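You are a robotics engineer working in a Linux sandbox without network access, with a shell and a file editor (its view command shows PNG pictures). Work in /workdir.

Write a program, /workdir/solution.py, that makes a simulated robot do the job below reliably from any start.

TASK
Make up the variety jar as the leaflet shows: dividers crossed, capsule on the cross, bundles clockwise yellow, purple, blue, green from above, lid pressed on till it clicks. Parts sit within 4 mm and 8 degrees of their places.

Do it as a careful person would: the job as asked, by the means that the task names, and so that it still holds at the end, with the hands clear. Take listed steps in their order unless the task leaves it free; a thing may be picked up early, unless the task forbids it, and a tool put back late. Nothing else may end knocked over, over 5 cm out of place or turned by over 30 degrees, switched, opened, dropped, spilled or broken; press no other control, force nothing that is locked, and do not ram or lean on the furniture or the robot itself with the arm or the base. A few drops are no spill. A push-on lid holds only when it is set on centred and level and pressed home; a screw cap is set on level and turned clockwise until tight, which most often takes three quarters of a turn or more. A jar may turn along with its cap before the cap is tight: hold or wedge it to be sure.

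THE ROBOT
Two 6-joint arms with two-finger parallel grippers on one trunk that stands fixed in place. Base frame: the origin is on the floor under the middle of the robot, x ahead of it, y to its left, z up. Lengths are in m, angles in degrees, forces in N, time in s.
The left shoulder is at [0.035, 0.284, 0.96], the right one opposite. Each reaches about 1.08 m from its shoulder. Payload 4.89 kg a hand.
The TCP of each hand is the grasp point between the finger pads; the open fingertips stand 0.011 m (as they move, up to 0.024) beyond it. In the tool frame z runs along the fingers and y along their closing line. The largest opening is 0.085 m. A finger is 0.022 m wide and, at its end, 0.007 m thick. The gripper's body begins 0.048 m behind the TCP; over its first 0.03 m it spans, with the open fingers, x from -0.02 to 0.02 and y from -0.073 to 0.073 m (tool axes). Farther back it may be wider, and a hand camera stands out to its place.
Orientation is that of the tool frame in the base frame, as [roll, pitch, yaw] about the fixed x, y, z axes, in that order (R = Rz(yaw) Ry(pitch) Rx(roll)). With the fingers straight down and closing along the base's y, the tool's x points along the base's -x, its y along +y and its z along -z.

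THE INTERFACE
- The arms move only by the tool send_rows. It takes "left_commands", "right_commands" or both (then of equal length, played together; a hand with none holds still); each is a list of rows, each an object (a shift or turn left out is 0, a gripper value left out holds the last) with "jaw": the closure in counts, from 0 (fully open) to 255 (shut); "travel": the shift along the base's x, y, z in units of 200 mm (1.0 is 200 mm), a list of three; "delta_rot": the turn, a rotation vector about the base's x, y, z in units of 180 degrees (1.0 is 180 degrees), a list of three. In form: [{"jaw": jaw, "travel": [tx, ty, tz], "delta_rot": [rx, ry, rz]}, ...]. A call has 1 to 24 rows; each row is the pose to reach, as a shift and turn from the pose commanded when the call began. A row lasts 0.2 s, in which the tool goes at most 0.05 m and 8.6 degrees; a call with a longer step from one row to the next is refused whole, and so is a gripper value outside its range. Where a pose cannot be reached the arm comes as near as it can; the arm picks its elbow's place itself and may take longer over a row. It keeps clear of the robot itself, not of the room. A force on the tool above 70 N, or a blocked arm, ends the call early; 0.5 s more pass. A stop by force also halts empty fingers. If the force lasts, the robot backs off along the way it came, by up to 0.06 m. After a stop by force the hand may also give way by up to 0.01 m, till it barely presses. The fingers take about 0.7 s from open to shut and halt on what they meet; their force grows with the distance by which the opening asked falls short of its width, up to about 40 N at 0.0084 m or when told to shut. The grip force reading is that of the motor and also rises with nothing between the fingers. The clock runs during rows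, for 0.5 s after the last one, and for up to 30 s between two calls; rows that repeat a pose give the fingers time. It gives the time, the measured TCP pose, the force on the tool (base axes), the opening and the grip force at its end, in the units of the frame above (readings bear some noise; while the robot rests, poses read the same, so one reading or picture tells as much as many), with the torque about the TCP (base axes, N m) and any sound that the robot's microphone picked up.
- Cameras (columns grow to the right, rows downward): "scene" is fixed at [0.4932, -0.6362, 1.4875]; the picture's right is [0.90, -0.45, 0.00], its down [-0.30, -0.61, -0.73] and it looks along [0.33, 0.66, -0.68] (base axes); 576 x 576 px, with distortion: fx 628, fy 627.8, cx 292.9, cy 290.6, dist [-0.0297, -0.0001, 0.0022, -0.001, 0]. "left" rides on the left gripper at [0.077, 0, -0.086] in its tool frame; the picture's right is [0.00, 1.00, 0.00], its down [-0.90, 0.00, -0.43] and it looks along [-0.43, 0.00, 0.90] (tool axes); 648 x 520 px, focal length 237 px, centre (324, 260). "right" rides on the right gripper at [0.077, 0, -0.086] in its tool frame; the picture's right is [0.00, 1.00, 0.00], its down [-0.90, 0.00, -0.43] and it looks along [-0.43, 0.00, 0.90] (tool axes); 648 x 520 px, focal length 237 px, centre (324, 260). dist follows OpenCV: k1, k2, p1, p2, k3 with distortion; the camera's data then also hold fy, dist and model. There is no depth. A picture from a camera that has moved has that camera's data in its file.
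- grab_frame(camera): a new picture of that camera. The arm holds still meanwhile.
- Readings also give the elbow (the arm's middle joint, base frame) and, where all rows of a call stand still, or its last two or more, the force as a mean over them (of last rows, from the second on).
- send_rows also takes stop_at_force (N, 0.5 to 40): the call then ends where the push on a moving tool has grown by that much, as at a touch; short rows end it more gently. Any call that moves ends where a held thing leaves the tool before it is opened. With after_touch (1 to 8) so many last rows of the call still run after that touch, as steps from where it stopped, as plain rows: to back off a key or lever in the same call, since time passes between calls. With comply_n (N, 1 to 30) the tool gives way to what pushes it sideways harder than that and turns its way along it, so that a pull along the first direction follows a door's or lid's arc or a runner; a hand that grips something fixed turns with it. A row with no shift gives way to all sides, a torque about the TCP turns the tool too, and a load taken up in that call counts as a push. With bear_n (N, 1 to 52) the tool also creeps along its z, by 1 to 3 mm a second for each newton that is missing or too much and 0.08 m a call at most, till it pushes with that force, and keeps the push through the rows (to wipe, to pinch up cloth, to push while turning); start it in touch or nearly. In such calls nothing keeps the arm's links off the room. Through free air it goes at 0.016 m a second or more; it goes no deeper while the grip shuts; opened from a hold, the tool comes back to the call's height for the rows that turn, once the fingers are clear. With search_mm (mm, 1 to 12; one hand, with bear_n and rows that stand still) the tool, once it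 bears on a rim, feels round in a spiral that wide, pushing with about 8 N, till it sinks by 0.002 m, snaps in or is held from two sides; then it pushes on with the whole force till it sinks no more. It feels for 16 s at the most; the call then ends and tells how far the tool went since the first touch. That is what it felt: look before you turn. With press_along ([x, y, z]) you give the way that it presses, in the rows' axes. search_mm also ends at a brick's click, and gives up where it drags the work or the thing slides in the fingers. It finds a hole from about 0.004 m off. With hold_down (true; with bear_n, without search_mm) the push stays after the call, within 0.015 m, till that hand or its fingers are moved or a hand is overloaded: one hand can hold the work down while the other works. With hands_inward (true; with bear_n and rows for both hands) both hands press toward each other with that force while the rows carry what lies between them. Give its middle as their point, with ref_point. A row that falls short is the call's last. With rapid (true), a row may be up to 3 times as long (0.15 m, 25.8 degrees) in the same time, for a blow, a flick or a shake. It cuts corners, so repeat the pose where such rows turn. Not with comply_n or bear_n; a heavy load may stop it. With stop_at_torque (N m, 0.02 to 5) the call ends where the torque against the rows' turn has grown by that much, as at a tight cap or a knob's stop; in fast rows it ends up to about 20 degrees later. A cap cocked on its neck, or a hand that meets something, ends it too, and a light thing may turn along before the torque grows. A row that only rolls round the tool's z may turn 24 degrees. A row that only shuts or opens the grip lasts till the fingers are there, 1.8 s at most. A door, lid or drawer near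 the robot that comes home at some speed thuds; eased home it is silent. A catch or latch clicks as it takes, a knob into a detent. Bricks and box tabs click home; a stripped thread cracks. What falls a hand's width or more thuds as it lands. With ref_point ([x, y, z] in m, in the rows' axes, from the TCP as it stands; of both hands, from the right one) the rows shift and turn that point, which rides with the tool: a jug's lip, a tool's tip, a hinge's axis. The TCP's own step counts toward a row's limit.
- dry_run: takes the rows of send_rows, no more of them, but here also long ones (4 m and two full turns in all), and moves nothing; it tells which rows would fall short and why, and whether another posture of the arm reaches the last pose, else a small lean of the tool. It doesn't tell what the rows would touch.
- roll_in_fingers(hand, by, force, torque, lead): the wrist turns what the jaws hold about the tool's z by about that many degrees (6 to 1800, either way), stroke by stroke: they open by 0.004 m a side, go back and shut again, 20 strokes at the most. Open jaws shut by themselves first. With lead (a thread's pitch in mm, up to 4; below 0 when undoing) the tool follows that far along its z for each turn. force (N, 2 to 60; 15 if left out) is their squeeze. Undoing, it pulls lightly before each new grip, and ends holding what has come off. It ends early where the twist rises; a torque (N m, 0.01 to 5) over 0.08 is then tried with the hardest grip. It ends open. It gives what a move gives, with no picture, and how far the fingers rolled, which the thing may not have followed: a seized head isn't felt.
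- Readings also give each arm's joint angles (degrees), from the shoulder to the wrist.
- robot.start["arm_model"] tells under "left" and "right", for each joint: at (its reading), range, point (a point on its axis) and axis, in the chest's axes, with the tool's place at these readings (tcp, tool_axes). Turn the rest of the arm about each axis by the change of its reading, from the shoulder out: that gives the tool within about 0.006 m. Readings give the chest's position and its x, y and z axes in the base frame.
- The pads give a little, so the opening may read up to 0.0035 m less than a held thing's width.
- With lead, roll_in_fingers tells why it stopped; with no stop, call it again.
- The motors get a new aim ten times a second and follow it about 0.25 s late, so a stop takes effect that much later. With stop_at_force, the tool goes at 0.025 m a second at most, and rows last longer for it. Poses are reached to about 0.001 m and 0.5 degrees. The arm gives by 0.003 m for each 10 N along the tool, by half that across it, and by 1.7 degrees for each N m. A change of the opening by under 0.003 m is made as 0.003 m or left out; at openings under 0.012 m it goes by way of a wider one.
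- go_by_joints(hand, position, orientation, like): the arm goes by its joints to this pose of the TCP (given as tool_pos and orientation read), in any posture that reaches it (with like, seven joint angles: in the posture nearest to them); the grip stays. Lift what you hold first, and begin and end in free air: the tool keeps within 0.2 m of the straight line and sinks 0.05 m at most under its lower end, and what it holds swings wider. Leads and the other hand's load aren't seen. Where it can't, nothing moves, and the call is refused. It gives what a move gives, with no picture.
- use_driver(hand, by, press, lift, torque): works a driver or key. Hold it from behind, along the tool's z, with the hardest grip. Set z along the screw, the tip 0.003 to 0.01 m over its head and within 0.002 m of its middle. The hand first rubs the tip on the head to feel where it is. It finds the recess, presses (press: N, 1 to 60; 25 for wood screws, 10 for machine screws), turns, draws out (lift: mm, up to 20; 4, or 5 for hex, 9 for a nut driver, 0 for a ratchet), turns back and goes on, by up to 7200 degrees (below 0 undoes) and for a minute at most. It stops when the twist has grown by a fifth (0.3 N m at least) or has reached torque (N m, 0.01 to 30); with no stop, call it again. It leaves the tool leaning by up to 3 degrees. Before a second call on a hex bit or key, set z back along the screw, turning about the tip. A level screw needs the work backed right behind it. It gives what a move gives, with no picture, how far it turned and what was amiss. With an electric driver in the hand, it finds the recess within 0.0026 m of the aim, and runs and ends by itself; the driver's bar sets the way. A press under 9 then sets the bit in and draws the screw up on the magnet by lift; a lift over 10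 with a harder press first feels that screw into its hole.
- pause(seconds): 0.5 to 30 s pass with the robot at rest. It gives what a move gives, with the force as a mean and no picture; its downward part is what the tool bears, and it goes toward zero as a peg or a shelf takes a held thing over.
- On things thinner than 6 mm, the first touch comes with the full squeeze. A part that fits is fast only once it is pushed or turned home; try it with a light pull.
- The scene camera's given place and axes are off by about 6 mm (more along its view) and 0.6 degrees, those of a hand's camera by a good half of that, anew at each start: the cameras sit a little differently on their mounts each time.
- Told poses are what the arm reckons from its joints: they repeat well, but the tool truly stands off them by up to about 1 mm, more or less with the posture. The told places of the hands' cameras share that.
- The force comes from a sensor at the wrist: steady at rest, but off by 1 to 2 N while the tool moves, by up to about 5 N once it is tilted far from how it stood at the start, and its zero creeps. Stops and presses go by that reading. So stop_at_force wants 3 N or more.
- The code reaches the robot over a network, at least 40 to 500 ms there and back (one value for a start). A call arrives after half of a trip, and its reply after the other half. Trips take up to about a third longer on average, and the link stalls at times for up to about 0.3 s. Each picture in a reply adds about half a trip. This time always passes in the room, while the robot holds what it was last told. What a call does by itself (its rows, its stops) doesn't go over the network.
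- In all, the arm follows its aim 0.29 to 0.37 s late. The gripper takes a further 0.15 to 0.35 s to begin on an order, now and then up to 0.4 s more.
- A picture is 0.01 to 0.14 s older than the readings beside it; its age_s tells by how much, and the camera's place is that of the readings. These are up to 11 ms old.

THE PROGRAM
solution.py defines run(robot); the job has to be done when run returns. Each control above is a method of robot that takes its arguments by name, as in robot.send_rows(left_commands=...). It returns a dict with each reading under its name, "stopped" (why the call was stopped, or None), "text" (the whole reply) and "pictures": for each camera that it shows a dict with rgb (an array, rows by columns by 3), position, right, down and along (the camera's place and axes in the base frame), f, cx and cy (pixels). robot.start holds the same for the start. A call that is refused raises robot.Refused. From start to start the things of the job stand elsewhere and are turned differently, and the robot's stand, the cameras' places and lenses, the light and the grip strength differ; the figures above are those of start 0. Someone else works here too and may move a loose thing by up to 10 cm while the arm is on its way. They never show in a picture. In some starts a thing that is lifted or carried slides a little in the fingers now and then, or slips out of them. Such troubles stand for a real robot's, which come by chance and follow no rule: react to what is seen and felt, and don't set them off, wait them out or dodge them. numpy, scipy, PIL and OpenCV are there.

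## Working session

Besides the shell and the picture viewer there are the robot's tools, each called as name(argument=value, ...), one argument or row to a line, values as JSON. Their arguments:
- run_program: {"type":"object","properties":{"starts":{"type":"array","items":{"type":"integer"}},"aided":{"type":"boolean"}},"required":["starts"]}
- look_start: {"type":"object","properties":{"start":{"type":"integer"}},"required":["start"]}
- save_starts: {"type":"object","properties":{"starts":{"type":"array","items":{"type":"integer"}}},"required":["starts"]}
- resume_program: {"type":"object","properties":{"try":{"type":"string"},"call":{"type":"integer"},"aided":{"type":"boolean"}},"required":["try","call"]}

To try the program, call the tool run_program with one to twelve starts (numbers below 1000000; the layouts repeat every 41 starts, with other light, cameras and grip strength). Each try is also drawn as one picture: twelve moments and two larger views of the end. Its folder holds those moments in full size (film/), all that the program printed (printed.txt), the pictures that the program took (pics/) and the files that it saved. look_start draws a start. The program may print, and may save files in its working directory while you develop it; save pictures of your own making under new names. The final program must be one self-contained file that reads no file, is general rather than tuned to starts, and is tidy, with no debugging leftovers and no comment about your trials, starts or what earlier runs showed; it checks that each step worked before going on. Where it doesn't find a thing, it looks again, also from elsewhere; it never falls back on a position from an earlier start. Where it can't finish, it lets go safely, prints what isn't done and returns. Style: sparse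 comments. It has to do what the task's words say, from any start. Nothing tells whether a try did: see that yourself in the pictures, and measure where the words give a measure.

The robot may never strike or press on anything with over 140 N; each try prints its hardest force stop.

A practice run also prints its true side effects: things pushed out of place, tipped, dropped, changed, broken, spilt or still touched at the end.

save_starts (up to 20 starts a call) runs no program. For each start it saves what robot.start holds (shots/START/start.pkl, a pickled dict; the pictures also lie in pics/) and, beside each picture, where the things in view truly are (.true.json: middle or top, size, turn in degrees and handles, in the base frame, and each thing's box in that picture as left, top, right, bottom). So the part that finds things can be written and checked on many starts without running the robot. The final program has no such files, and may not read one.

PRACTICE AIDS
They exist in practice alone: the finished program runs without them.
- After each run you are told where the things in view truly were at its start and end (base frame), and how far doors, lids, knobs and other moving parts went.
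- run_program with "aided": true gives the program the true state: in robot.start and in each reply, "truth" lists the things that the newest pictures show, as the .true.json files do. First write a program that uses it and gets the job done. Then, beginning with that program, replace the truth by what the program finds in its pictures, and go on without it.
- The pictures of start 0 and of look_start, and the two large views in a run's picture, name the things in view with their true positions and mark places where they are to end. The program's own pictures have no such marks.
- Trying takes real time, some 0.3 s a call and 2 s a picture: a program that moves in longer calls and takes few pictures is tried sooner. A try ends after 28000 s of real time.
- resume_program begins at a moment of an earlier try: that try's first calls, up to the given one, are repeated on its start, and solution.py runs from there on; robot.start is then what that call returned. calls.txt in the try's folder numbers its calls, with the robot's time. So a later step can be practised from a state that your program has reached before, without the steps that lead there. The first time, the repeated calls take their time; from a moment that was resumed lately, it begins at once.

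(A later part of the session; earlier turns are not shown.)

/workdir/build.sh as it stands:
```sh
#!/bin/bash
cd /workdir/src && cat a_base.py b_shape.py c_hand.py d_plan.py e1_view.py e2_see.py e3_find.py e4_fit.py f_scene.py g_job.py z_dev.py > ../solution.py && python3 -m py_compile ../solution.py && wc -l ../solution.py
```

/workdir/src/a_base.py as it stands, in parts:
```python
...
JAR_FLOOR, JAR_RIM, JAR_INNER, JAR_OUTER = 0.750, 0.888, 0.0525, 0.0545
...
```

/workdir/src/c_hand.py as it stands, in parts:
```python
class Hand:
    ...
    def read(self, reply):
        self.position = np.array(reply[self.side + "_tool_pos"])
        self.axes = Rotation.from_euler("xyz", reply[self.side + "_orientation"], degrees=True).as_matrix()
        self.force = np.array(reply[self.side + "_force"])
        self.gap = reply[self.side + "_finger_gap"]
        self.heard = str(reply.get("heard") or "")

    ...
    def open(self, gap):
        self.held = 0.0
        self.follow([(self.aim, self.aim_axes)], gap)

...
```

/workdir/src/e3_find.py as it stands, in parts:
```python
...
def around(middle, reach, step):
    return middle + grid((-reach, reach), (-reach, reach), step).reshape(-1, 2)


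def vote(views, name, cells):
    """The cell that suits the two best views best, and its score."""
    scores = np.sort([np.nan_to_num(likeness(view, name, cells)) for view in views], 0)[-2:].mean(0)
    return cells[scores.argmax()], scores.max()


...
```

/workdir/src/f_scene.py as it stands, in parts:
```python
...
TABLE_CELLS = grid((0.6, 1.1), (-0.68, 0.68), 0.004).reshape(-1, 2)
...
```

```bash
cd /workdir && cat src/e1_view.py src/e2_see.py src/e3_find.py src/e4_fit.py
```

```text
# Hue, its tolerance and the range of saturation, in log colour ratios about the paper's white.
TINTS = {"yellow": (-80, 13, 0.5, 9), "green": (-135, 30, 0.28, 9), "blue": (149, 30, 0.3, 9),
         "purple": (58, 28, 0.25, 9), "orange": (-47, 12, 0.65, 9), "pink": (-2, 22, 0.15, 0.6),
         "lid": (-22, 14, 0.42, 9), "wood": (-58, 12, 0.27, 0.7),
         "warm": (-42, 22, 0.3, 9), "white": (0, 360, -1, 0.085)}
WHITE_FROM_TABLE = np.array([-0.08, 0.13])


def ramp(value, width):
    return np.clip(0.5 + value / width, 0, 1)


def lift(xy, z):
    return np.concatenate([xy, np.broadcast_to(z, xy.shape[:-1])[..., None]], -1)


def grid(xs, ys, step):
    return np.stack(np.meshgrid(np.arange(*xs, step), np.arange(*ys, step), indexing="ij"), -1)


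def circle(count):
    return unit(np.arange(count) * 360 / count).T


def rings(*profile, count=8):
    return np.vstack([lift(radius * circle(count if radius else 1), z) for radius, z in profile])


class View:
    """A picture from a hand's camera, with that hand's corrections applied."""

    def __init__(self, picture, hand):
        self.hand, self.gap = hand, hand.gap
        self.tool, self.tool_axes = hand.position, hand.axes
        self.rgb = picture["rgb"].astype(np.float32)
        self.told_eye = np.array(picture["position"], float)
        self.told_axes = np.array([picture["right"], picture["down"], picture["along"]], float).T
        self.matrix = np.array([[picture["f"], 0, picture["cx"] - 0.5],
                                [0, picture.get("fy", picture["f"]), picture["cy"] - 0.5], [0, 0, 1]])
        if picture.get("dist") is not None:
            self.rgb = cv2.undistort(self.rgb, self.matrix, np.array(picture["dist"], float))
        self.masks = {}
        self.set_mount(hand.mount)

    def set_mount(self, mount):
        self.eye = self.told_eye + self.told_axes @ mount[:3]
        self.axes = self.told_axes @ Rotation.from_rotvec(mount[3:]).as_matrix()

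    def pixels(self, points):
        local = (np.asarray(points) - self.eye) @ self.axes
        return (local @ self.matrix.T)[..., :2] / np.maximum(local[..., 2:], 1e-3)

    def ground(self, pixels, z):
        flat = (pixels - self.matrix[:2, 2]) / self.matrix.diagonal()[:2]
        rays = lift(flat, 1.0) @ self.axes.T
        return (self.eye + rays * (z - self.eye[2]) / np.minimum(rays[..., 2:], -1e-3))[..., :2]

    def sample(self, image, points):
        pixels = self.pixels(points)
        return map_coordinates(image, [pixels[..., 1], pixels[..., 0]], order=1, cval=np.nan)

    def table_colour(self):
        cells = lift(grid((0.64, 0.95), (-0.5, 0.5), 0.01), TABLE)
        return np.array([np.nanmedian(self.sample(self.rgb[..., k] + self.blind, cells)) for k in range(3)])

    @cached_property
    def blind(self):
        """NaN where the hand's own fingers hide the scene, 0 elsewhere."""
        hidden = np.zeros(self.rgb.shape[:2], np.uint8)
        for part in finger_corners(self.gap):
            hull = cv2.convexHull(self.pixels(self.tool + part @ self.tool_axes.T).round().astype(np.int32))
            cv2.fillConvexPoly(hidden, hull, 1)
        hidden[410:] = 1
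        return np.where(cv2.dilate(hidden, np.ones((9, 9))), np.nan, 0).astype(np.float32)

    @cached_property
    def tone(self):
        """Hue, saturation and brightness against the table's."""
        rgb = (cv2.GaussianBlur(self.rgb, (0, 0), 0.7) + 2) / (self.hand.table_colour + 2)
        a, b = (np.log(rgb[..., k] / rgb[..., 1]) - w for k, w in zip((0, 2), WHITE_FROM_TABLE))
        return bearing([a, b]), np.hypot(a, b), rgb.max(2)

    def mask(self, tint):
        if tint not in self.masks:
            (hue, saturation, light), (middle, spread, low, high) = self.tone, TINTS[tint]
            self.masks[tint] = (ramp(spread - abs(wrap(hue - middle)), 8) * ramp(saturation - low, 0.3 * abs(low))
                                * ramp(high - saturation, 0.4 * high)
                                * ramp(light - (0.75 if tint == "white" else 0.2), 0.1) + self.blind)
        return self.masks[tint]


RIM_RADIUS = (JAR_INNER + JAR_OUTER) / 2


def rim_ridge(view, centres, rays, radii):
    """How much brighter it is than beside them at these radii round these centres, at the rim's height."""
    width = 0.0013 + 1.3 * (view.eye[2] - JAR_RIM) / view.matrix[0, 0]
    blue = np.log(view.rgb[..., 2] + 8) + view.blind
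    inner, middle, outer = (view.sample(blue, lift(centres + rays * (radii + d), JAR_RIM)) for d in (-width, 0, width))
    return np.nan_to_num(middle - (inner + outer) / 2 - abs(inner - outer) / 4)


def trace_rim(view, guess):
    """The pixels along the jar's rim; None if it does not show."""
    rays = circle(72)
    centres = guess + grid((-0.014, 0.014), (-0.014, 0.014), 0.0007).reshape(-1, 1, 2)
    centre = centres[rim_ridge(view, centres, rays, RIM_RADIUS).clip(0, 0.15).sum(1).argmax()]
    radii = RIM_RADIUS + np.linspace(-0.003, 0.003, 61)[:, None, None]
    ridge = rim_ridge(view, centre, rays, radii)
    best = ridge.argmax(0)
    clear = (ridge.max(0) > 0.08) & (best > 0) & (best < 60)
    if clear.sum() < 30:
        return None
    return view.pixels(lift(centre + rays * radii[best, 0], JAR_RIM))[clear]


def rim_misses(view, pixels, centre):
    return np.hypot(*(view.ground(pixels, JAR_RIM) - centre).T) - RIM_RADIUS


def fit_rim(view, guess):
    pixels = trace_rim(view, guess)
    if pixels is None:
        return None
    start = np.median(view.ground(pixels, JAR_RIM), 0)
    fit = least_squares(lambda c: rim_misses(view, pixels, c) / 0.0003, start, loss="soft_l1", x_scale=0.001)
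    return fit.x if (abs(fit.fun) < 2.5).sum() > 30 else None


def calibrate(views, guess):
    """How the camera truly sits on its mount, and the jar's middle, from views of the rim."""
    state, spread = np.r_[np.zeros(6), guess], np.array([0.003] * 3 + [0.006] * 3)

    def misses(x):
        for view in views:
            view.set_mount(x[:6])
        return np.concatenate([rim_misses(view, pixels, x[6:]) / 0.0003 for view, pixels in traces]
                              + [3 * x[:6] / spread])

    for _ in range(2):
        traces = [(view, pixels) for view in views if (pixels := trace_rim(view, state[6:])) is not None]
        if len(traces) < 3:
            return None
        state = least_squares(misses, state, loss="soft_l1", x_scale=0.001).x
    return state[:6], state[6:]


# What each thing looks like standing at the origin: a tint, whether it shows, and the points where.
LOOKS = {
    "jar": [("warm", True, rings((0, JAR_FLOOR), (0.03, JAR_FLOOR))),
            ("white", True, rings((0.066, HOLDER_TOP), count=12)),
            ("white", False, rings((0.09, TABLE)))],
    "lid": [("lid", True, rings((0.028, 0.746), (0.044, 0.746))),
            ("wood", True, rings((0.006, TABLE + LID_HEIGHT), count=4)),
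            ("white", False, rings((0.066, TABLE)))],
    "capsule": [("white", True, rings((0.002, TABLE + CAPSULE_HEIGHT), count=3)),
                ("warm", True, rings((0.0085, TABLE + CAPSULE_HEIGHT - 0.002))),
                ("orange", True, rings((0.008, 0.758), (0.005, 0.752), count=4)),
                ("warm", False, rings((0.022, 0.75)))],
    "stand": [("warm", True, rings((0.012, STAND_TOP), (0.045, STAND_TOP))),
              ("pink", True, rings((0.03, 0.79), (0.04, 0.81), (0.035, 0.83), count=12))],
    **{colour: [(colour, True, rings((0.007, 0.755), (0.007, 0.775), (0.007, 0.795), count=3)),
                (colour, True, rings((0.008, 0.825), (0.008, 0.84), count=4)),
                (colour, False, rings((0.032, 0.84)))] for colour in QUARTERS}}


def likeness(view, name, cells):
    """How much the picture looks as if the thing stood on each cell; NaN where it cannot tell."""
    score = 1.0
    for tint, shows, points in LOOKS[name]:
        values = view.sample(view.mask(tint), lift(cells, 0.0)[:, None] + points)
        known = np.isfinite(values).mean(1)
        share = np.nan_to_num(values).mean(1) / np.where(known > (0.5 if shows else 0), known, np.nan)
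        score = score * (share if shows else 1 - share)
    return score


def around(middle, reach, step):
    return middle + grid((-reach, reach), (-reach, reach), step).reshape(-1, 2)


def vote(views, name, cells):
    """The cell that suits the two best views best, and its score."""
    scores = np.sort([np.nan_to_num(likeness(view, name, cells)) for view in views], 0)[-2:].mean(0)
    return cells[scores.argmax()], scores.max()


def find_leaflet(views):
    """The ends of the leaflet's lower edge; None if it does not show."""
    step, half = 0.004, 0.145
    cells = grid((0.8, 1.25), (-0.55, 0.55), step)
    samples = np.array([view.sample(view.mask("white"), lift(cells, TABLE)) for view in views])
    white = np.nan_to_num(samples).sum(0) / np.isfinite(samples).sum(0).clip(1)
    offsets, best = grid((-40, 41), (-40, 41), 1) * step, (0.4, None)
    for yaw in range(-45, 46, 2):
        behind, along = offsets @ unit(yaw), abs(offsets @ unit(yaw + 90))
        kernel = np.sign(behind) * (abs(behind) < 0.016) * (along < half)
        score = cv2.filter2D(white, -1, kernel / (kernel > 0).sum(), borderType=cv2.BORDER_REPLICATE)
        if score.max() > best[0]:
            middle = cells.reshape(-1, 2)[score.argmax()]
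            best = score.max(), (middle - half * unit(yaw + 90), middle + half * unit(yaw + 90))
    return best[1]


BUNDLE_OUTLINE = rings((0.018, -0.096), (0.018, -0.025), (0.0135, -0.007), count=24)
LID_OUTLINE = rings((0.051, -LID_HEIGHT), (LID_RADIUS, 0.012 - LID_HEIGHT), count=60)
FAN = circle(72)


def patch_reach(view, tint, points, margin):
    """How far the tint reaches in each direction of the picture, within a margin round the points."""
    zoom, pixels = 3, view.pixels(points)
    low = np.clip(pixels.min(0) - margin - 2, 0, None).astype(int)
    high = np.clip(pixels.max(0) + margin + 3, 0, None).astype(int)
    window = np.nan_to_num(view.mask(tint)[low[1]:high[1], low[0]:high[0]])
    if min(window.shape) < 3:
        return None
    window = cv2.resize(window, None, fx=zoom, fy=zoom) > 0.5
    gate = np.zeros(window.shape, np.uint8)
    hull = cv2.convexHull(((pixels - low + 0.5) * zoom).astype(np.int32))
    cv2.fillConvexPoly(gate, hull, 1)
    cv2.polylines(gate, [hull], True, 1, int(2 * margin * zoom))
    count, labels, stats, _ = cv2.connectedComponentsWithStats(gate * window)
    areas = stats[1:, cv2.CC_STAT_AREA]
    if count < 2 or areas.max() < 8 * zoom ** 2:
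        return None
    kept = np.r_[False, areas > 4 * zoom ** 2][labels].astype(np.uint8)
    edge = (cv2.convexHull(cv2.findNonZero(kept))[:, 0] + 0.5) / zoom - 0.5 + low
    return (edge @ FAN.T).max(0)


def fit_outline(views, tint, shape, start, spread, margins):
    """Fits the outline of the convex `shape(x)` to the tint's patch; gives x and the mean miss in pixels."""
    start, x = np.array(start, float), np.full(len(start) + 1, 0.05)

    def misses(x):
        points = shape(start + x[:-1] * spread)
        return np.concatenate([((view.pixels(points) @ FAN.T).max(0) + x[-1] - reach)[shown] / 0.6
                               for view, reach, shown in patches] + [2 * x])

    for margin in margins:
        points, patches = shape(start + x[:-1] * spread), []
        for view in views:
            reach, pixels = patch_reach(view, tint, points, margin), view.pixels(points)
            if reach is None:
                continue
            beyond = pixels[(pixels @ FAN.T).argmax(0)] + 2 * FAN
            shown = np.isfinite(map_coordinates(view.blind, beyond.T[::-1], order=1, cval=np.nan))
            shown &= reach < (pixels @ FAN.T).max(0) + margin - 0.7
            if shown.sum() >= 18:
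                patches.append((view, reach, shown))
        if not patches:
            return start, np.inf
        limit = np.r_[np.full(len(start), 4), 1]
        fit = least_squares(misses, x, bounds=(-limit, limit), loss="soft_l1")
        x = fit.x
    return start + x[:-1] * spread, 0.6 * abs(fit.fun[:-len(x)]).mean()


def fit_upright(view, tint, outline, top, rise=0.0002):
    """Where the top of an upright round part is, and the miss; its height may be off by `rise`."""
    return fit_outline([view], tint, lambda x: x + outline, top, np.array([0.01, 0.01, rise]), (10, 4, 2.5))


def card_points(x, across, down):
    """Points on a card whose top edge has its middle at x[:3], and which has the yaw x[3] and the lean x[4]."""
    return x[:3] + np.c_[across, np.zeros(len(down)), np.negative(down)] @ (turn("z", x[3]) @ turn("x", x[4])).T


def fit_card(views, card):
    def shape(x):
        face = card_points(x, np.array([-1, 1, -1, 1]) * CARD / 2, [0, 0] + 2 * [CARD_TOP - STAND_TOP + 0.002])
        return np.vstack([face + side * point(0.001 * unit(x[3] + 90), 0) for side in (-1, 1)])
    return fit_outline(views, "pink", shape, card, np.array([0.01, 0.01, 0.0002, 10, 1.5]), (14, 6, 3))


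def ridge(distance):
    return (1 - distance ** 2) * np.exp(-distance ** 2 / 2)


def match(view, image, middle, reach, size, step, patterns):
    """Slides patterns over the picture, laid flat at the height of `middle`; gives the best score, place and label.

    `patterns(offsets, blur)` yields labels and kernels.
    """
    inner, outer = round(size / step), round((size + reach) / step)
    cells = middle[:2] + grid((-outer, outer + 1), (-outer, outer + 1), 1) * step
    flat = view.sample(image, lift(cells, middle[2]))
    flat = np.where(np.isfinite(flat), flat, np.nan_to_num(flat).mean()).astype(np.float32)
    blur, best = 0.7 * (view.eye[2] - middle[2]) / view.matrix[0, 0], (-1.0, None, None)
    for label, kernel in patterns(grid((-inner, inner + 1), (-inner, inner + 1), 1) * step, blur):
        kernel = kernel - abs(kernel) * kernel.sum() / abs(kernel).sum()
        score = cv2.matchTemplate(flat, (2 * kernel / abs(kernel).sum()).astype(np.float32), cv2.TM_CCORR)
        if score.max() > best[0]:
            best = score.max(), cells[inner:-inner, inner:-inner].reshape(-1, 2)[score.argmax()], label
    return best


def fit_crimps(view, top, reach):
    """The score and the middle of the pentagon that a bundle's five crimped ends form."""
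    def pentagons(offsets, blur):
        for phase in range(0, 72, 6):
            along = (offsets @ turn("z", phase)[:2, :2] @ circle(5).T).max(-1)
            yield phase, ridge((along - 0.012) / (blur + 0.0005)) * (np.linalg.norm(offsets, axis=-1) < 1.13 * along)
    return match(view, np.log(view.rgb.min(2) + 12), top, reach, 0.02, 0.0003, pentagons)[:2]


def fit_disc(view, top, reach):
    """The score and the middle of the white disc on the capsule."""
    def disc(offsets, blur):
        distance = (np.linalg.norm(offsets, axis=-1) - 0.0066) / (blur + 0.0003)
        yield None, distance * np.exp(-distance ** 2 / 2)
    red, blue = view.rgb[..., 0], view.rgb[..., 2]
    return match(view, (red - blue) / (red + blue + 20), top, reach, 0.01, 0.0001, disc)[:2]


def fit_cross(view, jar):
    """The score, the middle and the yaw of the crossed dividers' top edges."""
    def crosses(offsets, blur):
        for yaw in np.arange(-14, 14.1, 1.0):
            distances = abs(offsets @ turn("z", yaw)[:2, :2])
            yield yaw, ridge(distances.min(-1) / (blur + 0.0005)) * (abs(distances.max(-1) - 0.03) < 0.017)
    return match(view, np.log(view.rgb[..., ::2].sum(2) + 20), point(jar, CROSS_TOP), 0.007, 0.05, 0.0003, crosses)


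def fit_edge(view, jar):
    """The score, the middle and the yaw of the top edge of a lone divider in the jar."""
    def edges(offsets, blur):
        for yaw in range(0, 180, 2):
            along, across = abs(offsets @ turn("z", yaw)[:2, :2]).transpose(2, 0, 1)
            ends = (along < 0.003) | (along > 0.051)
            yield yaw, ridge(across / (blur + 0.0005)) * np.where(ends, -1, 1) * (along < 0.055)
    return match(view, np.log(view.rgb[..., ::2].sum(2) + 20), point(jar, 0.849), 0.03, 0.055, 0.0005, edges)


def patches(view, tint, z, least):
    """The middle, the yaw and the sides of each large patch of the tint, laid flat at the height."""
    _, labels, stats, _ = cv2.connectedComponentsWithStats((view.mask(tint) > 0.5).astype(np.uint8))
    for label in 1 + np.flatnonzero(stats[1:, cv2.CC_STAT_AREA] > least):
        cells = view.ground(np.argwhere(labels == label)[:, ::-1], z)
        middle, sides, yaw = cv2.minAreaRect(cells.astype(np.float32) * 1000)
        yield np.array(middle) / 1000, yaw + 90 * (sides[1] > sides[0]), np.sort(sides) / 1000


def share(view, tint, points):
    return np.nan_to_num(view.sample(view.mask(tint), points)).mean()


def standing_cards(view):
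    """The dividers that stand in the wooden stand, by name."""
    cards = {}
    for middle, yaw, sides in patches(view, "pink", 0.83, 120):
        if not 0.075 < sides[1] < 0.15:
            continue
        card, miss = fit_card([view], np.r_[middle, CARD_TOP, yaw, 0])
        face = card_points(card, *grid((-0.045, 0.046), (0.005, 0.07), 0.01).reshape(-1, 2).T)
        beside = [lift(card[:2] + grid((-0.04, 0.041), (y, y + 0.003), 0.004) @ turn("z", -card[3])[:2, :2], STAND_TOP)
                  for y in (-0.012, 0.012)]
        if miss < 2.5 and share(view, "pink", face) > 0.7 and max(share(view, "warm", p) for p in beside) > 0.6:
            left, slot, right = (share(view, "pink", card_points(card, np.add(u, [-0.001, 0, 0.001]), [0.001] * 3))
                                 for u in (-0.013, 0, 0.013))
            cards[FIRST if min(left, right) - slot > 0.25 else SECOND] = card
    return cards


def slit_yaw(view, top):
    """The yaw of the slits in the capsule's foot."""
    foot = top - CAPSULE_HEIGHT * UP
    facing, angles = bearing(view.eye - foot), np.arange(-64, 65.0)
    wall = np.array([lift(CAPSULE_RADIUS * unit(facing + angles).T, z) for z in (0.003, 0.0045, 0.006)])
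    red = np.nan_to_num(view.sample(view.rgb[..., 0] - view.rgb[..., 1], foot + wall)).mean(0)
    gaps = 1 - red / maximum_filter1d(red, 41).clip(1)
    yaws = np.arange(-45, 45, 0.5)
    weights = np.exp(-(wrap(angles - yaws[:, None], 90) / 8) ** 2) * np.cos(np.radians(angles))
    return facing + yaws[(weights @ gaps / weights.sum(1)).argmax()]
```

```bash
cd /workdir && cat src/f_scene.py src/g_job.py src/z_dev.py
```

```text
OPEN_HAND = gripper_points(FULL_GAP)
TABLE_CELLS = grid((0.6, 1.1), (-0.68, 0.68), 0.004).reshape(-1, 2)
TOPS = {"jar": JAR_RIM, "stand": STAND_TOP, "capsule": TABLE + CAPSULE_HEIGHT, "lid": TABLE + LID_HEIGHT,
        **dict.fromkeys(QUARTERS, BUNDLE_TOP)}
LEAST_LIKENESS = {"jar": 0.35, "stand": 0.06, "capsule": 0.03, "lid": 0.3, **dict.fromkeys(QUARTERS, 0.1)}


def measure(view, name, top):
    """The top of a round part that stands near `top`; None if it does not show there."""
    if name == "lid":
        top, miss = fit_upright(view, "warm", LID_OUTLINE, top)
        return top if miss < 1.2 else None
    score, middle = fit_disc(view, top, 0.01) if name == "capsule" else fit_crimps(view, top, 0.026)
    return point(middle, top[2]) if score > (0.09 if name == "capsule" else 0.2) else None


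class Scene:
    """What is known of the table, and the looks that keep it up to date."""

    def __init__(self, robot):
        self.robot = robot
        self.hands = [Hand(robot, "left"), Hand(robot, "right")]
        self.out = list(self.hands)
        self.tops, self.card_yaws, self.placed = {}, {}, []
        self.jar = self.leaflet = self.stand = self.inside = None
        self.surveys = 0

    def use(self, hand):
        """Clears the table for this hand."""
        for other in self.out:
            if other is not hand:
                other.park()
        self.out = [hand] if hand else []

    def snap(self, hand, tag=""):
        reply = self.robot.grab_frame(camera=hand.side)
        SAVE(hand, reply, tag)  # dev
        return View(reply["pictures"][hand.side], hand)

    def obstacles(self, but=None):
        solids = [lambda p: p[:, 2] - TABLE + 0.008,
                  cylinder(self.jar, JAR_OUTER, JAR_RIM), cylinder(self.jar, HOLDER_RADIUS, HOLDER_TOP)]
        if self.leaflet:
            solids.append(board(*self.leaflet))
        if self.stand:
            solids.append(block(*self.stand, np.array([0.06, 0.05]), STAND_TOP))
        for name, top in self.tops.items():
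            if name in self.card_yaws and name != but:
                solids.append(block(top[:2], self.card_yaws[name], np.array([CARD / 2, 0.002]), top[2]))
            elif name not in (but, "stand"):
                radius = {"lid": LID_RADIUS, "capsule": CAPSULE_RADIUS}.get(name, BUNDLE_RADIUS)
                solids.append(cylinder(top[:2], radius, top[2]))
        return solids

    def look(self, hand, eye, headings=range(-90, 91, 30), tag=""):
        """Takes a picture with the camera as near to `eye` as the arm allows."""
        poses, solids = [], self.obstacles()
        for heading, lean in itertools.product(headings, (0, 7, 14)):
            axes = attitude(heading, lean)
            wanted = eye - axes @ CAMERA
            position = hand.within_reach(wanted, axes)
            cost = np.linalg.norm(position - wanted) + abs(heading) / 5000 + lean / 2000
            poses.append((cost + (hand.clearance(position, axes, OPEN_HAND, solids) < 0.015), position, axes))
        self.use(hand)
        hand.travel(*min(poses, key=lambda pose: pose[0])[1:], level=0.94, gap=FULL_GAP)
        return self.snap(hand, tag)

    def survey(self):
        """Looks over the whole table, each time from other places, and notes what stands where."""
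        places = [((0.79, 0.42), (0.77, 0.11)), ((0.7, 0.3), (0.74, -0.03)),
                  ((0.8, 0.53), (0.81, 0.23))][self.surveys % 3]
        self.surveys += 1
        views = []
        for hand in sorted(self.hands, key=lambda hand: hand not in self.out):
            self.use(hand)
            for x, y in places:
                hand.travel(np.array([x, -y * hand.inward, 1.11]), attitude(0, 6), gap=FULL_GAP)
                views.append(self.snap(hand, "survey"))
            if hand.table_colour is None:
                hand.table_colour = np.mean([view.table_colour() for view in views[-2:]], 0)
        self.leaflet = find_leaflet(views) or self.leaflet
        for name in LOOKS:
            if name not in self.placed and (name != "jar" or self.jar is None):
                middle, score = vote(views, name, TABLE_CELLS)
                self.tops.pop(name, None)
                if score > LEAST_LIKENESS[name]:
                    self.tops[name] = point(middle, TOPS[name])
        if "jar" in self.tops:
            self.jar = self.tops.pop("jar")[:2]
        return views

    def calibrate(self):
        """Finds the jar and, from its rim, how each camera sits on its hand."""
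        pending = list(self.hands)
        for _ in range(3):
            self.survey()
            for hand in pending[::-1] if self.jar is not None else ():
                views = [self.look(hand, point(self.jar - back * unit(heading), height), [heading], "cal")
                         for heading, back, height in ((0, 0.02, 1.14), (0, 0.09, 1.04), (80, 0.02, 1.04),
                                                       (0, 0.02, 1.04), (-80, 0.02, 1.04))]
                found = calibrate(views, vote(views[:1], "jar", around(self.jar, 0.03, 0.003))[0])
                if found:
                    hand.mount, self.jar = found
                    pending.remove(hand)
            if not pending:
                return
            self.jar = None
        raise Trouble("the jar was not found")

    def inspect(self, hand):
        """The view into the jar by this hand, taken anew if anything has been put in since."""
        if self.inside is None or self.inside.hand is not hand:
            for headings in (range(-90, 91, 30), (-60, 60)):
                view = self.look(hand, point(self.jar, 1.04), headings, "inside")
                middle = fit_rim(view, self.jar)
                if middle is not None:
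                    self.jar, self.inside = middle, view
                    return view
            raise Trouble("the jar's rim does not show")
        return self.inside

    def cross(self, hand):
        """The middle and the yaw of the crossed dividers; None if they are not crossed."""
        score, middle, yaw = fit_cross(self.inspect(hand), self.jar)
        return (middle, yaw) if score > 0.15 else None

    def nearer(self, place):
        return self.hands[int(place[1] < 0)]

    def locate_card(self, name, hand):
        for back in (0.03, 0.06, -0.03):
            middle = self.tops.get(name, self.tops.get("stand"))
            if middle is None:
                break
            heading = wrap(self.card_yaws.get(name, 90) + 90, 180)
            view = self.look(hand, point(middle[:2] - back * unit(heading), 1.03), [heading], "stand")
            cards = {key: card for key, card in standing_cards(view).items()
                     if key not in self.placed and np.linalg.norm(card[:2] - self.jar) > HOLDER_RADIUS}
            for key, card in cards.items():
                self.tops[key], self.card_yaws[key] = card[:3], card[3]
            if len(cards) == 2:
                self.stand = (cards[FIRST][:2] + cards[SECOND][:2]) / 2, cards[FIRST][3]
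            if name in cards and np.linalg.norm(self.tops[name][:2] - middle[:2]) < 0.04:
                return True
        return False

    def relocate(self, name, view):
        """Measures a round part anew, near where it stood; False if it is not to be seen."""
        top = self.tops.pop(name)
        middle, score = vote([view], name, around(top[:2], 0.13, 0.004))
        found = measure(view, name, point(middle, top[2])) if score > LEAST_LIKENESS[name] else None
        if found is not None:
            self.tops[name] = found
        return found is not None

    def locate(self, name, hand):
        """Measures the part from close by."""
        if name in (FIRST, SECOND):
            if self.locate_card(name, hand):
                return
        else:
            for _ in range(3):
                top = self.tops[name]
                aside = unit(bearing(top[:2] - self.jar) + 90)
                aside *= 0.07 * np.sign(aside @ (hand.base - top)[:2]) * (name == "capsule")
                eye = point(top[:2] + aside, 1.025)
                if not self.relocate(name, self.look(hand, eye, tag="top_" + name)):
                    break
                if np.linalg.norm(self.tops[name] - top) < 0.02:
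                    return
        self.forget(name)
        raise Trouble("it is not where it was")

    def forget(self, name):
        self.tops.pop(name, None)
        self.card_yaws.pop(name, None)

    def unmoved(self, name, view):
        """Whether the part still stands where it was measured."""
        top = self.tops[name]
        if name in self.card_yaws:
            edge = top + lift(grid((-0.045, 0.046), (-0.003, 0.0031), 0.001) @ turn("z", -self.card_yaws[name])[:2, :2], 0.0)
            pink = view.sample(view.mask("pink"), edge)
            return np.nan_to_num(pink).max(1)[np.isfinite(pink).all(1)].mean() > 0.6
        if name in QUARTERS:
            seen, miss = fit_upright(view, name, BUNDLE_OUTLINE, top)
            return miss < 14 and np.linalg.norm(seen - top) < 0.012
        seen = measure(view, name, top)
        if seen is not None:
            self.tops[name] = seen
        return seen is not None and np.linalg.norm(seen - top) < 0.003


def spiral(radius, step, bias=(0.0, 0.0)):
    """Offsets within the radius, the nearest to `bias` first."""
    count = round(radius / step)
    cells = grid((-count, count + 1), (-count, count + 1), 1).reshape(-1, 2) * step
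    cells = cells[np.hypot(*cells.T) < 1.01 * radius]
    return cells[np.argsort(np.hypot(*(cells - bias).T) * cells.any(1), kind="stable")]


class Job(Scene):
    def __init__(self, robot):
        super().__init__(robot)
        self.origin = None

    def take(self, name, plan, opening, lift=0.06):
        """Grips the part by the plan's grasp; gives the grasp, the part's top and a picture of it in the fingers."""
        hand = plan(self.hands).hand
        self.inspect(hand)
        self.locate(name, hand)
        grasp = plan([hand])
        for rise in (lift, grasp.depth + 0.012):
            pose = grasp.pose(self.tops[name] + rise * UP, grasp.heading)
            if rise == lift:
                hand.travel(*pose, gap=opening)
            elif not hand.move(*pose, step=0.02, stop_at_force=5):
                raise Trouble("something is in the way")
            if not self.unmoved(name, self.snap(hand, "pre_" + name)):
                raise Trouble("it has moved")
        top = self.tops[name]
        self.origin = grasp.pose(top, grasp.heading)
        if not (hand.move(*self.origin, step=0.02, stop_at_force=6) and hand.grip(grasp.width)):
            hand.open(opening)
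            raise Trouble("the fingers missed it")
        view = self.snap(hand, "grip_" + name)
        self.forget(name)
        self.inside = None
        hand.shift(lift * UP, step=0.02)
        return grasp, top, view

    def withdraw(self, hand):
        hand.move(hand.within_reach(point(hand.aim, max(0.945, hand.aim[2] + 0.02)), hand.aim_axes), step=0.015)

    def let_go(self, hand):
        """Sets a held part back where it came from, and lifts the hand clear."""
        if hand.held:
            position, axes = self.origin
            hand.travel(position + 0.03 * UP, axes, level=1.02)
            hand.lower(position[2] - 0.002, 3)
            hand.open(hand.held + 0.016)
        self.withdraw(hand)

    def take_card(self, name, settings):
        def plan(hands):
            grasps = [Grasp(hand, 0, lean, offset, depth, 0.002) for hand in hands for lean in range(-10, 36, 5)
                      for offset in (-0.008, 0, 0.008, 0.016, 0.024) for depth in (0.015, 0.024)]
            headings = [wrap(self.card_yaws[name]), wrap(self.card_yaws[name] + 180)]
            return best_grasp(grasps, self.tops[name], headings, 0.03, 0.045, self.obstacles(name), settings)
        return self.take(name, plan, 0.03, 0.045)[0]

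    def enter(self, hand, pose, along):
        """Brings a divider through the jar's mouth; gives the shift along its width that this took."""
        position, axes = pose(JAR_RIM + 0.025)
        hand.travel(position, axes, level=position[2])
        self.snap(hand, "over")  # dev
        for shift in np.outer([0, 0.002, -0.002, 0.004, -0.004, 0.007, -0.007], along):
            hand.move(position + shift, axes)
            if hand.follow([(p + shift, r) for p, r in map(pose, (JAR_RIM, JAR_RIM - 0.015))], stop_at_force=3):
                return shift
            hand.shift(0.005 * UP)
        raise Trouble("it does not pass the rim")

    def first_divider(self):
        """It goes in leaning toward the robot, so that it settles that way."""
        def pose(grasp, heading, foot):
            sunk = (JAR_RIM - foot) / (JAR_RIM - JAR_FLOOR)
            tilt = turn("y", -10 + 7 * sunk)
            return grasp.pose(point(self.jar + [0.007 * sunk, 0], foot) + CARD * tilt @ UP, heading, tilt)

        def settings(grasp):
            for heading in (-90, 90):
                yield heading, [pose(grasp, heading, z) for z in (JAR_FLOOR + 0.001, 0.8, 0.85, JAR_RIM + 0.025)], \
                    [jar_wall(self.jar)]

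        grasp = self.take_card(FIRST, settings)
        hand, heading = grasp.hand, grasp.jar_heading
        shift = self.enter(hand, lambda foot: pose(grasp, heading, foot), [0, 1, 0])
        poses = [pose(grasp, heading, z) for z in np.linspace(JAR_RIM - 0.025, JAR_FLOOR + 0.001, 9)]
        hand.follow([(p + shift, r) for p, r in poses], stop_at_force=3)
        if hand.position[2] > poses[-1][0][2] + grasp.depth:
            raise Trouble("it sticks in the jar")
        hand.open(0.013)
        hand.shift(0.03 * UP, step=0.005)
        self.withdraw(hand)
        return hand

    def second_divider(self):
        """Short strokes against the leaning first divider stand that up till the slots mesh."""
        def pose(grasp, foot):
            return grasp.pose(point(self.jar, foot + CARD), 0)

        def settings(grasp):
            yield 0, [pose(grasp, z) for z in (0.768, JAR_RIM + 0.025)], [jar_wall(self.jar)]

        grasp = self.take_card(SECOND, settings)
        hand = grasp.hand
        shift = self.enter(hand, lambda foot: pose(grasp, foot), [1, 0, 0])
        goal, axes = pose(grasp, 0.771)
        goal = goal + shift
        hand.move(point(goal, goal[2] + 0.044), step=0.02, stop_at_force=3)
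        hand.move(point(goal - [0.002, 0, 0], hand.aim[2]))
        log = []  # dev
        for cycle in range(16):
            hand.lower(goal[2], 3)
            log.append(round(hand.position[2] - goal[2] + 0.771, 3))  # dev
            if hand.position[2] < goal[2] + 0.004:
                break
            back = list(np.linspace(hand.aim[0] - goal[0], -0.003, 4)[1:]) + [-0.003, -0.001] if cycle else [-0.001]
            hand.follow([(point(goal + [x, 0, 0], hand.position[2] + 0.0002), axes) for x in back + [0.001, 0.003]])
        else:
            NOTE("mesh", np.array(log))  # dev
            raise Trouble("the slots do not mesh")
        NOTE("mesh", len(log))  # dev
        hand.move(point(goal, hand.aim[2]))
        hand.open(0.013)
        self.withdraw(hand)
        return hand

    def capsule_plan(self, hands, leans, settings):
        grasps = [Grasp(hand, 0, lean, 0, 0.012, 0.018) for hand in hands for lean in leans]
        return best_grasp(grasps, self.tops["capsule"], range(-165, 180, 15), 0.04, 0.06,
                          self.obstacles("capsule"), settings)

    def free_spot(self, near, but):
        cells = lift(grid((0.66, 0.82), (-0.4, 0.4), 0.01).reshape(-1, 2), 0.745)
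        room = np.min([solid(cells) for solid in self.obstacles(but)[1:]], 0)
        return cells[np.argmax(room.clip(0, 0.09) - 0.1 * np.hypot(*(cells - near)[:, :2].T)), :2]

    def set_capsule_aside(self):
        spot = point(self.free_spot(self.tops["capsule"], "capsule"), TOPS["capsule"])

        def settings(grasp):
            for heading in range(-165, 180, 15):
                yield heading, [grasp.pose(spot + z * UP, heading) for z in (0, 0.16)], self.obstacles("capsule")

        grasp = self.take("capsule", lambda hands: self.capsule_plan(hands, range(-30, 61, 5), settings), 0.04)[0]
        grasp.hand.travel(*grasp.pose(spot + 0.015 * UP, grasp.jar_heading))
        grasp.hand.lower(grasp.hand.aim[2] - 0.02, 3)
        grasp.hand.open(0.04)
        self.withdraw(grasp.hand)
        self.tops["capsule"] = spot

    def capsule(self):
        def settings(grasp):
            for heading in (-45, 0, 45):
                yield heading, [grasp.pose(point(self.jar, z), heading) for z in (0.866, 0.925)], [jar_wall(self.jar)]

        def plan(hands):
            return self.capsule_plan(hands, range(-10, 26, 5), settings)

        try:
            plan(self.hands)
        except Trouble:
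            self.set_capsule_aside()
        cross, yaw = self.needed_cross(plan(self.hands).hand)
        grasp, top, view = self.take("capsule", plan, 0.04)
        hand = grasp.hand
        score, middle = fit_disc(view, top, 0.004)
        ahead = (middle - top[:2]) @ unit(grasp.heading) if score > 0.2 else 0.0
        slit = slit_yaw(view, point(middle, top[2]))
        heading = grasp.jar_heading + wrap(grasp.heading + yaw - slit - grasp.jar_heading, 90)
        touch = point(cross - ahead * unit(heading), CROSS_TOP + CAPSULE_HEIGHT)
        hand.travel(*grasp.pose(touch + 0.05 * UP, heading))
        hand.move(*grasp.pose(touch + 0.016 * UP, heading))
        view = self.snap(hand, "near_capsule")
        slides = np.arange(-0.004, 0.0111, 0.001)
        slide = slides[np.argmax([fit_disc(view, point(cross, touch[2] + 0.016 - s), 0.001)[0] for s in slides])]
        touch[2] += slide
        for number, offset in enumerate(np.vstack([spiral(0.002, 0.001)] * 3)):
            twist = (0, 4, -4)[number // 13]
            position, axes = grasp.pose(touch + point(offset, 0), heading + twist)
            hand.move(position + 0.0025 * UP, axes)
            hand.lower(position[2] - CAPSULE_SLOT - 0.002, 4)
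            if hand.position[2] < position[2] - CAPSULE_SLOT / 2:
                NOTE("peck", number, "ahead %.1f slide %.0f sunk %.1f" % (ahead * 1000, slide * 1000, (position[2] - hand.position[2]) * 1000))  # dev
                hand.open(0.028)
                self.withdraw(hand)
                return hand
            hand.shift(0.0025 * UP)
        raise Trouble("it does not slip onto the cross")

    def needed_cross(self, hand):
        cross = self.cross(hand)
        if cross is None:
            raise Trouble("the dividers are not crossed")
        return cross

    def quarter(self, colour, hand):
        """The spot in a bundle's quarter that is as far from the dividers as from the wall."""
        cross, yaw = self.needed_cross(hand)
        outward = turn("z", yaw)[:2, :2] @ QUARTERS[colour]
        reach = JAR_INNER - BUNDLE_RADIUS - (cross - self.jar) @ outward / np.sqrt(2)
        return cross + outward * (reach + BUNDLE_RADIUS + 0.001) / (1 + np.sqrt(2))

    def bundle(self, colour):
        """The fingers do not fit into the jar beside it, so it slides down the last part of the way."""
        def settings(grasp):
            spot = self.jar + 0.022 * np.array(QUARTERS[colour])
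            for heading in range(-90, 91, 15):
                yield heading, [grasp.pose(point(spot, z), heading) for z in (0.915, 1.02)], \
                    [cylinder(self.jar, JAR_OUTER, JAR_RIM)]

        def plan(hands):
            grasps = [Grasp(hand, 0, lean, 0, 0.018, 0.0375) for hand in hands for lean in range(0, 36, 5)]
            return best_grasp(grasps, self.tops[colour], range(-90, 91, 15), 0.06, 0.06, self.obstacles(colour), settings)

        spot = self.quarter(colour, plan(self.hands).hand)
        grasp = self.take(colour, plan, 0.06)[0]
        hand, outward = grasp.hand, np.array(QUARTERS[colour])
        high, axes = grasp.pose(point(spot, JAR_RIM + BUNDLE_HEIGHT + 0.022), grasp.jar_heading)
        low = grasp.pose(point(spot, JAR_RIM + 0.003 + grasp.depth + 0.011 * np.sin(np.radians(grasp.lean))), 0)[0][2]
        hand.travel(high, axes, level=high[2])
        self.snap(hand, "over")  # dev
        offset = np.zeros(2)
        for depth, bias in ((high[2] - 0.035, -0.001 * outward), (low, 0.001 * outward)):
            for step in offset + spiral(0.0045, 0.0015, bias):
                hand.move(point(high[:2] + step, hand.aim[2]))
                if hand.lower(depth, 3):
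                    if step.any(): NOTE("bundle search", round(depth, 3), step * 1000)  # dev
                    offset = step
                    break
                hand.shift(0.003 * UP)
            else:
                raise Trouble("it does not go into its quarter")
        hand.open(0.048)
        self.withdraw(hand)
        return hand

    def lid(self):
        seat = LID_SEAT + LID_HEIGHT

        def settings(grasp):
            for heading in range(-90, 91, 15):
                yield heading, [grasp.pose(point(self.jar, z), heading) for z in (seat, 0.95)], \
                    [cylinder(self.jar, JAR_OUTER, JAR_RIM)]

        def plan(hands):
            grasps = [Grasp(hand, 0, lean, 0, 0.018, 0.0253) for hand in hands for lean in range(0, 26, 5)]
            return best_grasp(grasps, self.tops["lid"], range(-90, 91, 15), 0.05, 0.06, self.obstacles("lid"), settings)

        grasp = self.take("lid", plan, 0.05)[0]
        hand = grasp.hand
        position, axes = grasp.pose(point(self.jar, seat), grasp.jar_heading)
        hand.travel(position + 0.038 * UP, axes)
        self.snap(hand, "over")  # dev
        for offset in spiral(0.003, 0.0015):
            hand.move(point(position[:2] + offset, hand.aim[2]))
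            for force in (3, 10, 12):
                hand.lower(position[2] - 0.025, force)
                if "snap" in hand.heard:
                    NOTE("lid", offset * 1000, force, "%.1f" % ((hand.position - position)[2] * 1000), hand.force)  # dev
                    self.clicked = True
                    hand.open(0.045)
                    self.withdraw(hand)
                    return hand
            NOTE("lid no", offset * 1000, "%.1f" % ((hand.position - position)[2] * 1000), hand.force)  # dev
            hand.shift(0.02 * UP)
        raise Trouble("it does not click home")

    def in_place(self, name, hand):
        """Whether the part shows in its place in the jar."""
        if name == "lid":
            view = self.look(hand, point(self.jar, 1.08), tag="inside")
            top, miss = fit_upright(view, "warm", LID_OUTLINE, point(self.jar, LID_SEAT + LID_HEIGHT), 0.01)
            NOTE("lid at", (top - point(self.jar, LID_SEAT + LID_HEIGHT)) * 1000, "%.2f" % miss)  # dev
            return self.clicked and miss < 2 and np.linalg.norm(top[:2] - self.jar) < 0.005
        view = self.inspect(hand)
        if name == FIRST:
            score, middle, yaw = fit_edge(view, self.jar)
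            return score > 0.18 and abs(yaw - 90) < 7
        cross = self.cross(hand)
        if cross is None:
            return False
        if name == SECOND:
            return abs(cross[1]) < 7
        if name == "capsule":
            return fit_disc(view, point(cross[0], CROSS_TOP + CAPSULE_HEIGHT - CAPSULE_SLOT), 0.002)[0] > 0.15
        score, middle = fit_crimps(view, point(self.quarter(name, hand), JAR_FLOOR + BUNDLE_HEIGHT), 0.006)
        return score > 0.2

    def find(self, name):
        for _ in range(3):
            if name in (FIRST, SECOND) and name not in self.tops and "stand" in self.tops:
                self.locate_card(name, self.nearer(self.tops["stand"]))
            if name in self.tops:
                return
            self.survey()
        raise Trouble("it was not found")

    def place(self, name, step):
        for _ in range(6):
            try:
                self.find(name)
                if not self.in_place(name, step()):
                    raise Trouble("it does not show in its place")
                self.placed.append(name)
                return
            except Trouble as trouble:
                print(f"{name}: {trouble}")
                self.inside = None
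                if "not found" in str(trouble): break
                for hand in self.out:
                    self.let_go(hand)
        raise Trouble("gave up")

    def run(self):
        steps = {FIRST: self.first_divider, SECOND: self.second_divider, "capsule": self.capsule,
                 **{colour: partial(self.bundle, colour) for colour in QUARTERS},
                 "lid": self.lid}
        self.clicked = False
        try:
            self.calibrate()
            for name, step in steps.items():
                self.place(name, step)
        except Trouble as trouble:
            print(f"Stopped ({trouble}). Not done:", ", ".join(name for name in steps if name not in self.placed))
        self.use(None)


def run(robot):
    Job(robot).run()


import pickle as _pk
_n = [0]
np.set_printoptions(precision=3, suppress=True)
def NOTE(*a): print(*a, end="; ")
def LOG(hand, reply, pose, options):
    s = reply["stopped"]
    if s and "changed by as much" not in str(s): print("   !", hand.side, s, hand.position, hand.gap, "t", reply["t"])
    if reply.get("heard") and "snap" not in str(reply["heard"]): print("   heard", reply["heard"], reply["t"])
def SAVE(hand, o, tag):
    _n[0] += 1
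    pic = dict(o["pictures"][hand.side]); pic["png"] = cv2.imencode(".png", pic.pop("rgb"))[1]
    _pk.dump(dict(pic=pic, p=hand.position, R=hand.axes, gap=hand.gap, side=hand.side, mount=hand.mount, tc=hand.table_colour, truth=o.get("truth")), open(f"{_n[0]:03d}_{hand.side}_{tag.replace(' divider', '')}.pkl", "wb"))
```

```bash
cd /workdir && python3 - <<'EOF'
import re
p='src/f_scene.py'; s=open(p).read()
s=s.replace("""                middle, score = vote(views, name, TABLE_CELLS)
""","""                middle, score = vote(views, name, self.off_jar(TABLE_CELLS))
""")
s=s.replace("""    def survey(self):
""","""    def off_jar(self, cells):
        return cells if self.jar is None else cells[np.hypot(*(cells - self.jar).T) > JAR_OUTER]

    def survey(self):
""")
s=s.replace("vote([view], name, around(top[:2], 0.13, 0.004))","vote([view], name, self.off_jar(around(top[:2], 0.13, 0.004)))")
open(p,'w').write(s)
p='src/g_job.py'; s=open(p).read()
s=s.replace("""        self.origin = None
""","""        self.origin, self.clicked = None, False
""").replace("""        self.clicked = False
        try:""","""        try:""")
open(p,'w').write(s)
EOF
./build.sh; cat dev.py | head -70; cat mont.py
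```

```text
1232 ../solution.py
import json,pickle,glob,sys,os,types,warnings
warnings.simplefilter('ignore')
from mont import *
for f in ['a_base','b_shape','c_hand','d_plan','e1_view']+[x for x in ['e2_see','e3_find','e4_fit'] if os.path.exists('src/'+x+'.py')]:
    exec(open('src/'+f+'.py').read())
def shot(s,c):
    st=pickle.load(open(f'shots/{s}/start.pkl','rb'))
    return st['pictures'][c], json.load(open(f'shots/{s}/pics/000_{c}.true.json'))['things']
class Run:
    def __init__(s,d):
        s.d=d; s.hands={k:types.SimpleNamespace(side=k,mount=np.zeros(6),table_colour=None) for k in ('left','right')}
        for k,h in s.hands.items():
            v=s.views(k+'_survey')
            if v: h.table_colour=np.median([x.table_colour() for x in v],0)
    def views(s,tag):
        out=[]
        for f in G(f'{s.d}/*{tag}*.pkl'):
            r=rec(f); h=s.hands[r['side']]; h.gap,h.position,h.axes=r['gap'],r['p'],r['R']
            v=View(r['pic'],h); v.truth=r['truth']; v.f=f; out.append(v)
        return out
    def truth(s,name,tag='survey'):
        out=[]
        for f in G(f'{s.d}/*{tag}*.pkl'):
            for t in rec(f)['truth'] or []:
                if name in t['name'] and not any(np.linalg.norm(np.subtract(t['centre'],o['centre']))<0.004 for o in out): out.append(t)
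        return out
D20=[f'020_start{k}' for k in (1,4,5,6,8,10,12,13)]
PAL=dict(yellow=(0,255,255),green=(0,255,0),blue=(255,100,0),purple=(255,0,160),orange=(0,128,255),pink=(200,150,255),lid=(0,0,200),wood=(90,130,130),white=(255,255,255))
def classes(v):
    out=np.zeros(v.rgb.shape,np.float32); best=np.zeros(v.rgb.shape[:2])
    for k,c in PAL.items():
        m=np.nan_to_num(v.mask(k)); w=m>best
        out[w]=(m[...,None]*np.array(c))[w]; best=np.maximum(best,m)
    out[np.isnan(v.blind)]=v.rgb[np.isnan(v.blind)][:,::-1]*.7+(40,0,0)
    return out.astype(np.uint8)
def bgr(v): return np.ascontiguousarray(v.rgb[...,::-1]).astype(np.uint8)
def crun(d):
    r=Run(d); jar=np.array(r.truth('variety','cal')[0]['centre'][:2]); r.jar={}
    f=f'v/cal_{d}.pkl'
    if not os.path.exists(f):
        pickle.dump({s:calibrate(r.views(s+'_cal'),jar) for s in ('left','right')},open(f,'wb'))
    for s,(m,c) in pickle.load(open(f,'rb')).items(): r.hands[s].mount=m; r.jar[s]=c
    return r
def zoom(v,P,half=60,z=4,lines=(),gain=1.3,im=None):
    c=v.pixels(P); x0,y0=int(c[0])-half,int(c[1])-half
    im=bgr(v) if im is None else im
    M=np.array([[z,0,-x0*z+(z-1)/2],[0,z,-y0*z+(z-1)/2]],float)
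    o=cv2.convertScaleAbs(cv2.warpAffine(im,M,(2*half*z,2*half*z),flags=cv2.INTER_CUBIC),alpha=gain)
    for L in lines:
        q=(v.pixels(L)@M[:,:2].T+M[:,2])
        cv2.polylines(o,[np.round(q*16).astype(np.int32)],True,(0,255,0),1,cv2.LINE_AA,4)
    return o
np.set_printoptions(precision=2,suppress=True,linewidth=200)
def hull3(v,P):
    px=v.pixels(P); return P[cv2.convexHull(px.astype(np.float32),returnPoints=False)[:,0]]
def colour(v,t):
    return max(QUARTERS,key=lambda c:np.nansum(v.sample(v.mask(c),rings((.007,.76),(.007,.83),(.007,.84))+point(t['centre'],0))))
def target(v):
    name=v.f.split('_')[-1][:-4]
    key={'capsule':'capsule','lid':'copper lid'}.get(name,'bundle')
    t=min([t for t in v.truth if key in t['name']],key=lambda t:np.linalg.norm(point(t['centre'],t['foot_top_z'][1])-v.tool))
    if name in QUARTERS: name=max(QUARTERS,key=lambda c:np.nansum(v.sample(v.mask(c),rings((.007,.02),(.007,.085),(.007,.095))+point(t['centre'],t['foot_top_z'][0]))))
    return name,point(t['centre'],t['foot_top_z'][0]),t
def V(p):
    out=[]
    for f in G(p):
        r=rec(f); h=types.SimpleNamespace(side=r['side'],mount=r['mount'],table_colour=r['tc'],gap=r['gap'],position=r['p'],axes=r['R'])
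        v=View(r['pic'],h); v.truth=r['truth']; v.f=f; out.append(v)
    return out
import cv2,pickle,numpy as np,sys,glob
def rec(f):
    d=pickle.load(open(f,'rb'))
    if 'png' in d['pic']: d['pic']['rgb']=cv2.imdecode(d['pic']['png'],1)
    return d
def load(f):
    if f.endswith('.pkl'): return cv2.cvtColor(rec(f)['pic']['rgb'],cv2.COLOR_RGB2BGR)
    return cv2.imread(f)
def G(p): return sorted(glob.glob('runs/'+p))
def mont(files,out='v/a.png',crop=None,z=1.,cols=2,gain=1.):
    ims=[load(f) if isinstance(f,str) else f for f in files]
    if crop: ims=[i[crop[1]:crop[3],crop[0]:crop[2]] for i in ims]
    ims=[cv2.convertScaleAbs(cv2.resize(i,None,fx=z,fy=z,interpolation=cv2.INTER_CUBIC),alpha=gain) for i in ims]
    while len(ims)%cols: ims.append(ims[0]*0)
    cv2.imwrite(out,np.vstack([np.hstack(ims[i:i+cols]) for i in range(0,len(ims),cols)]))
```

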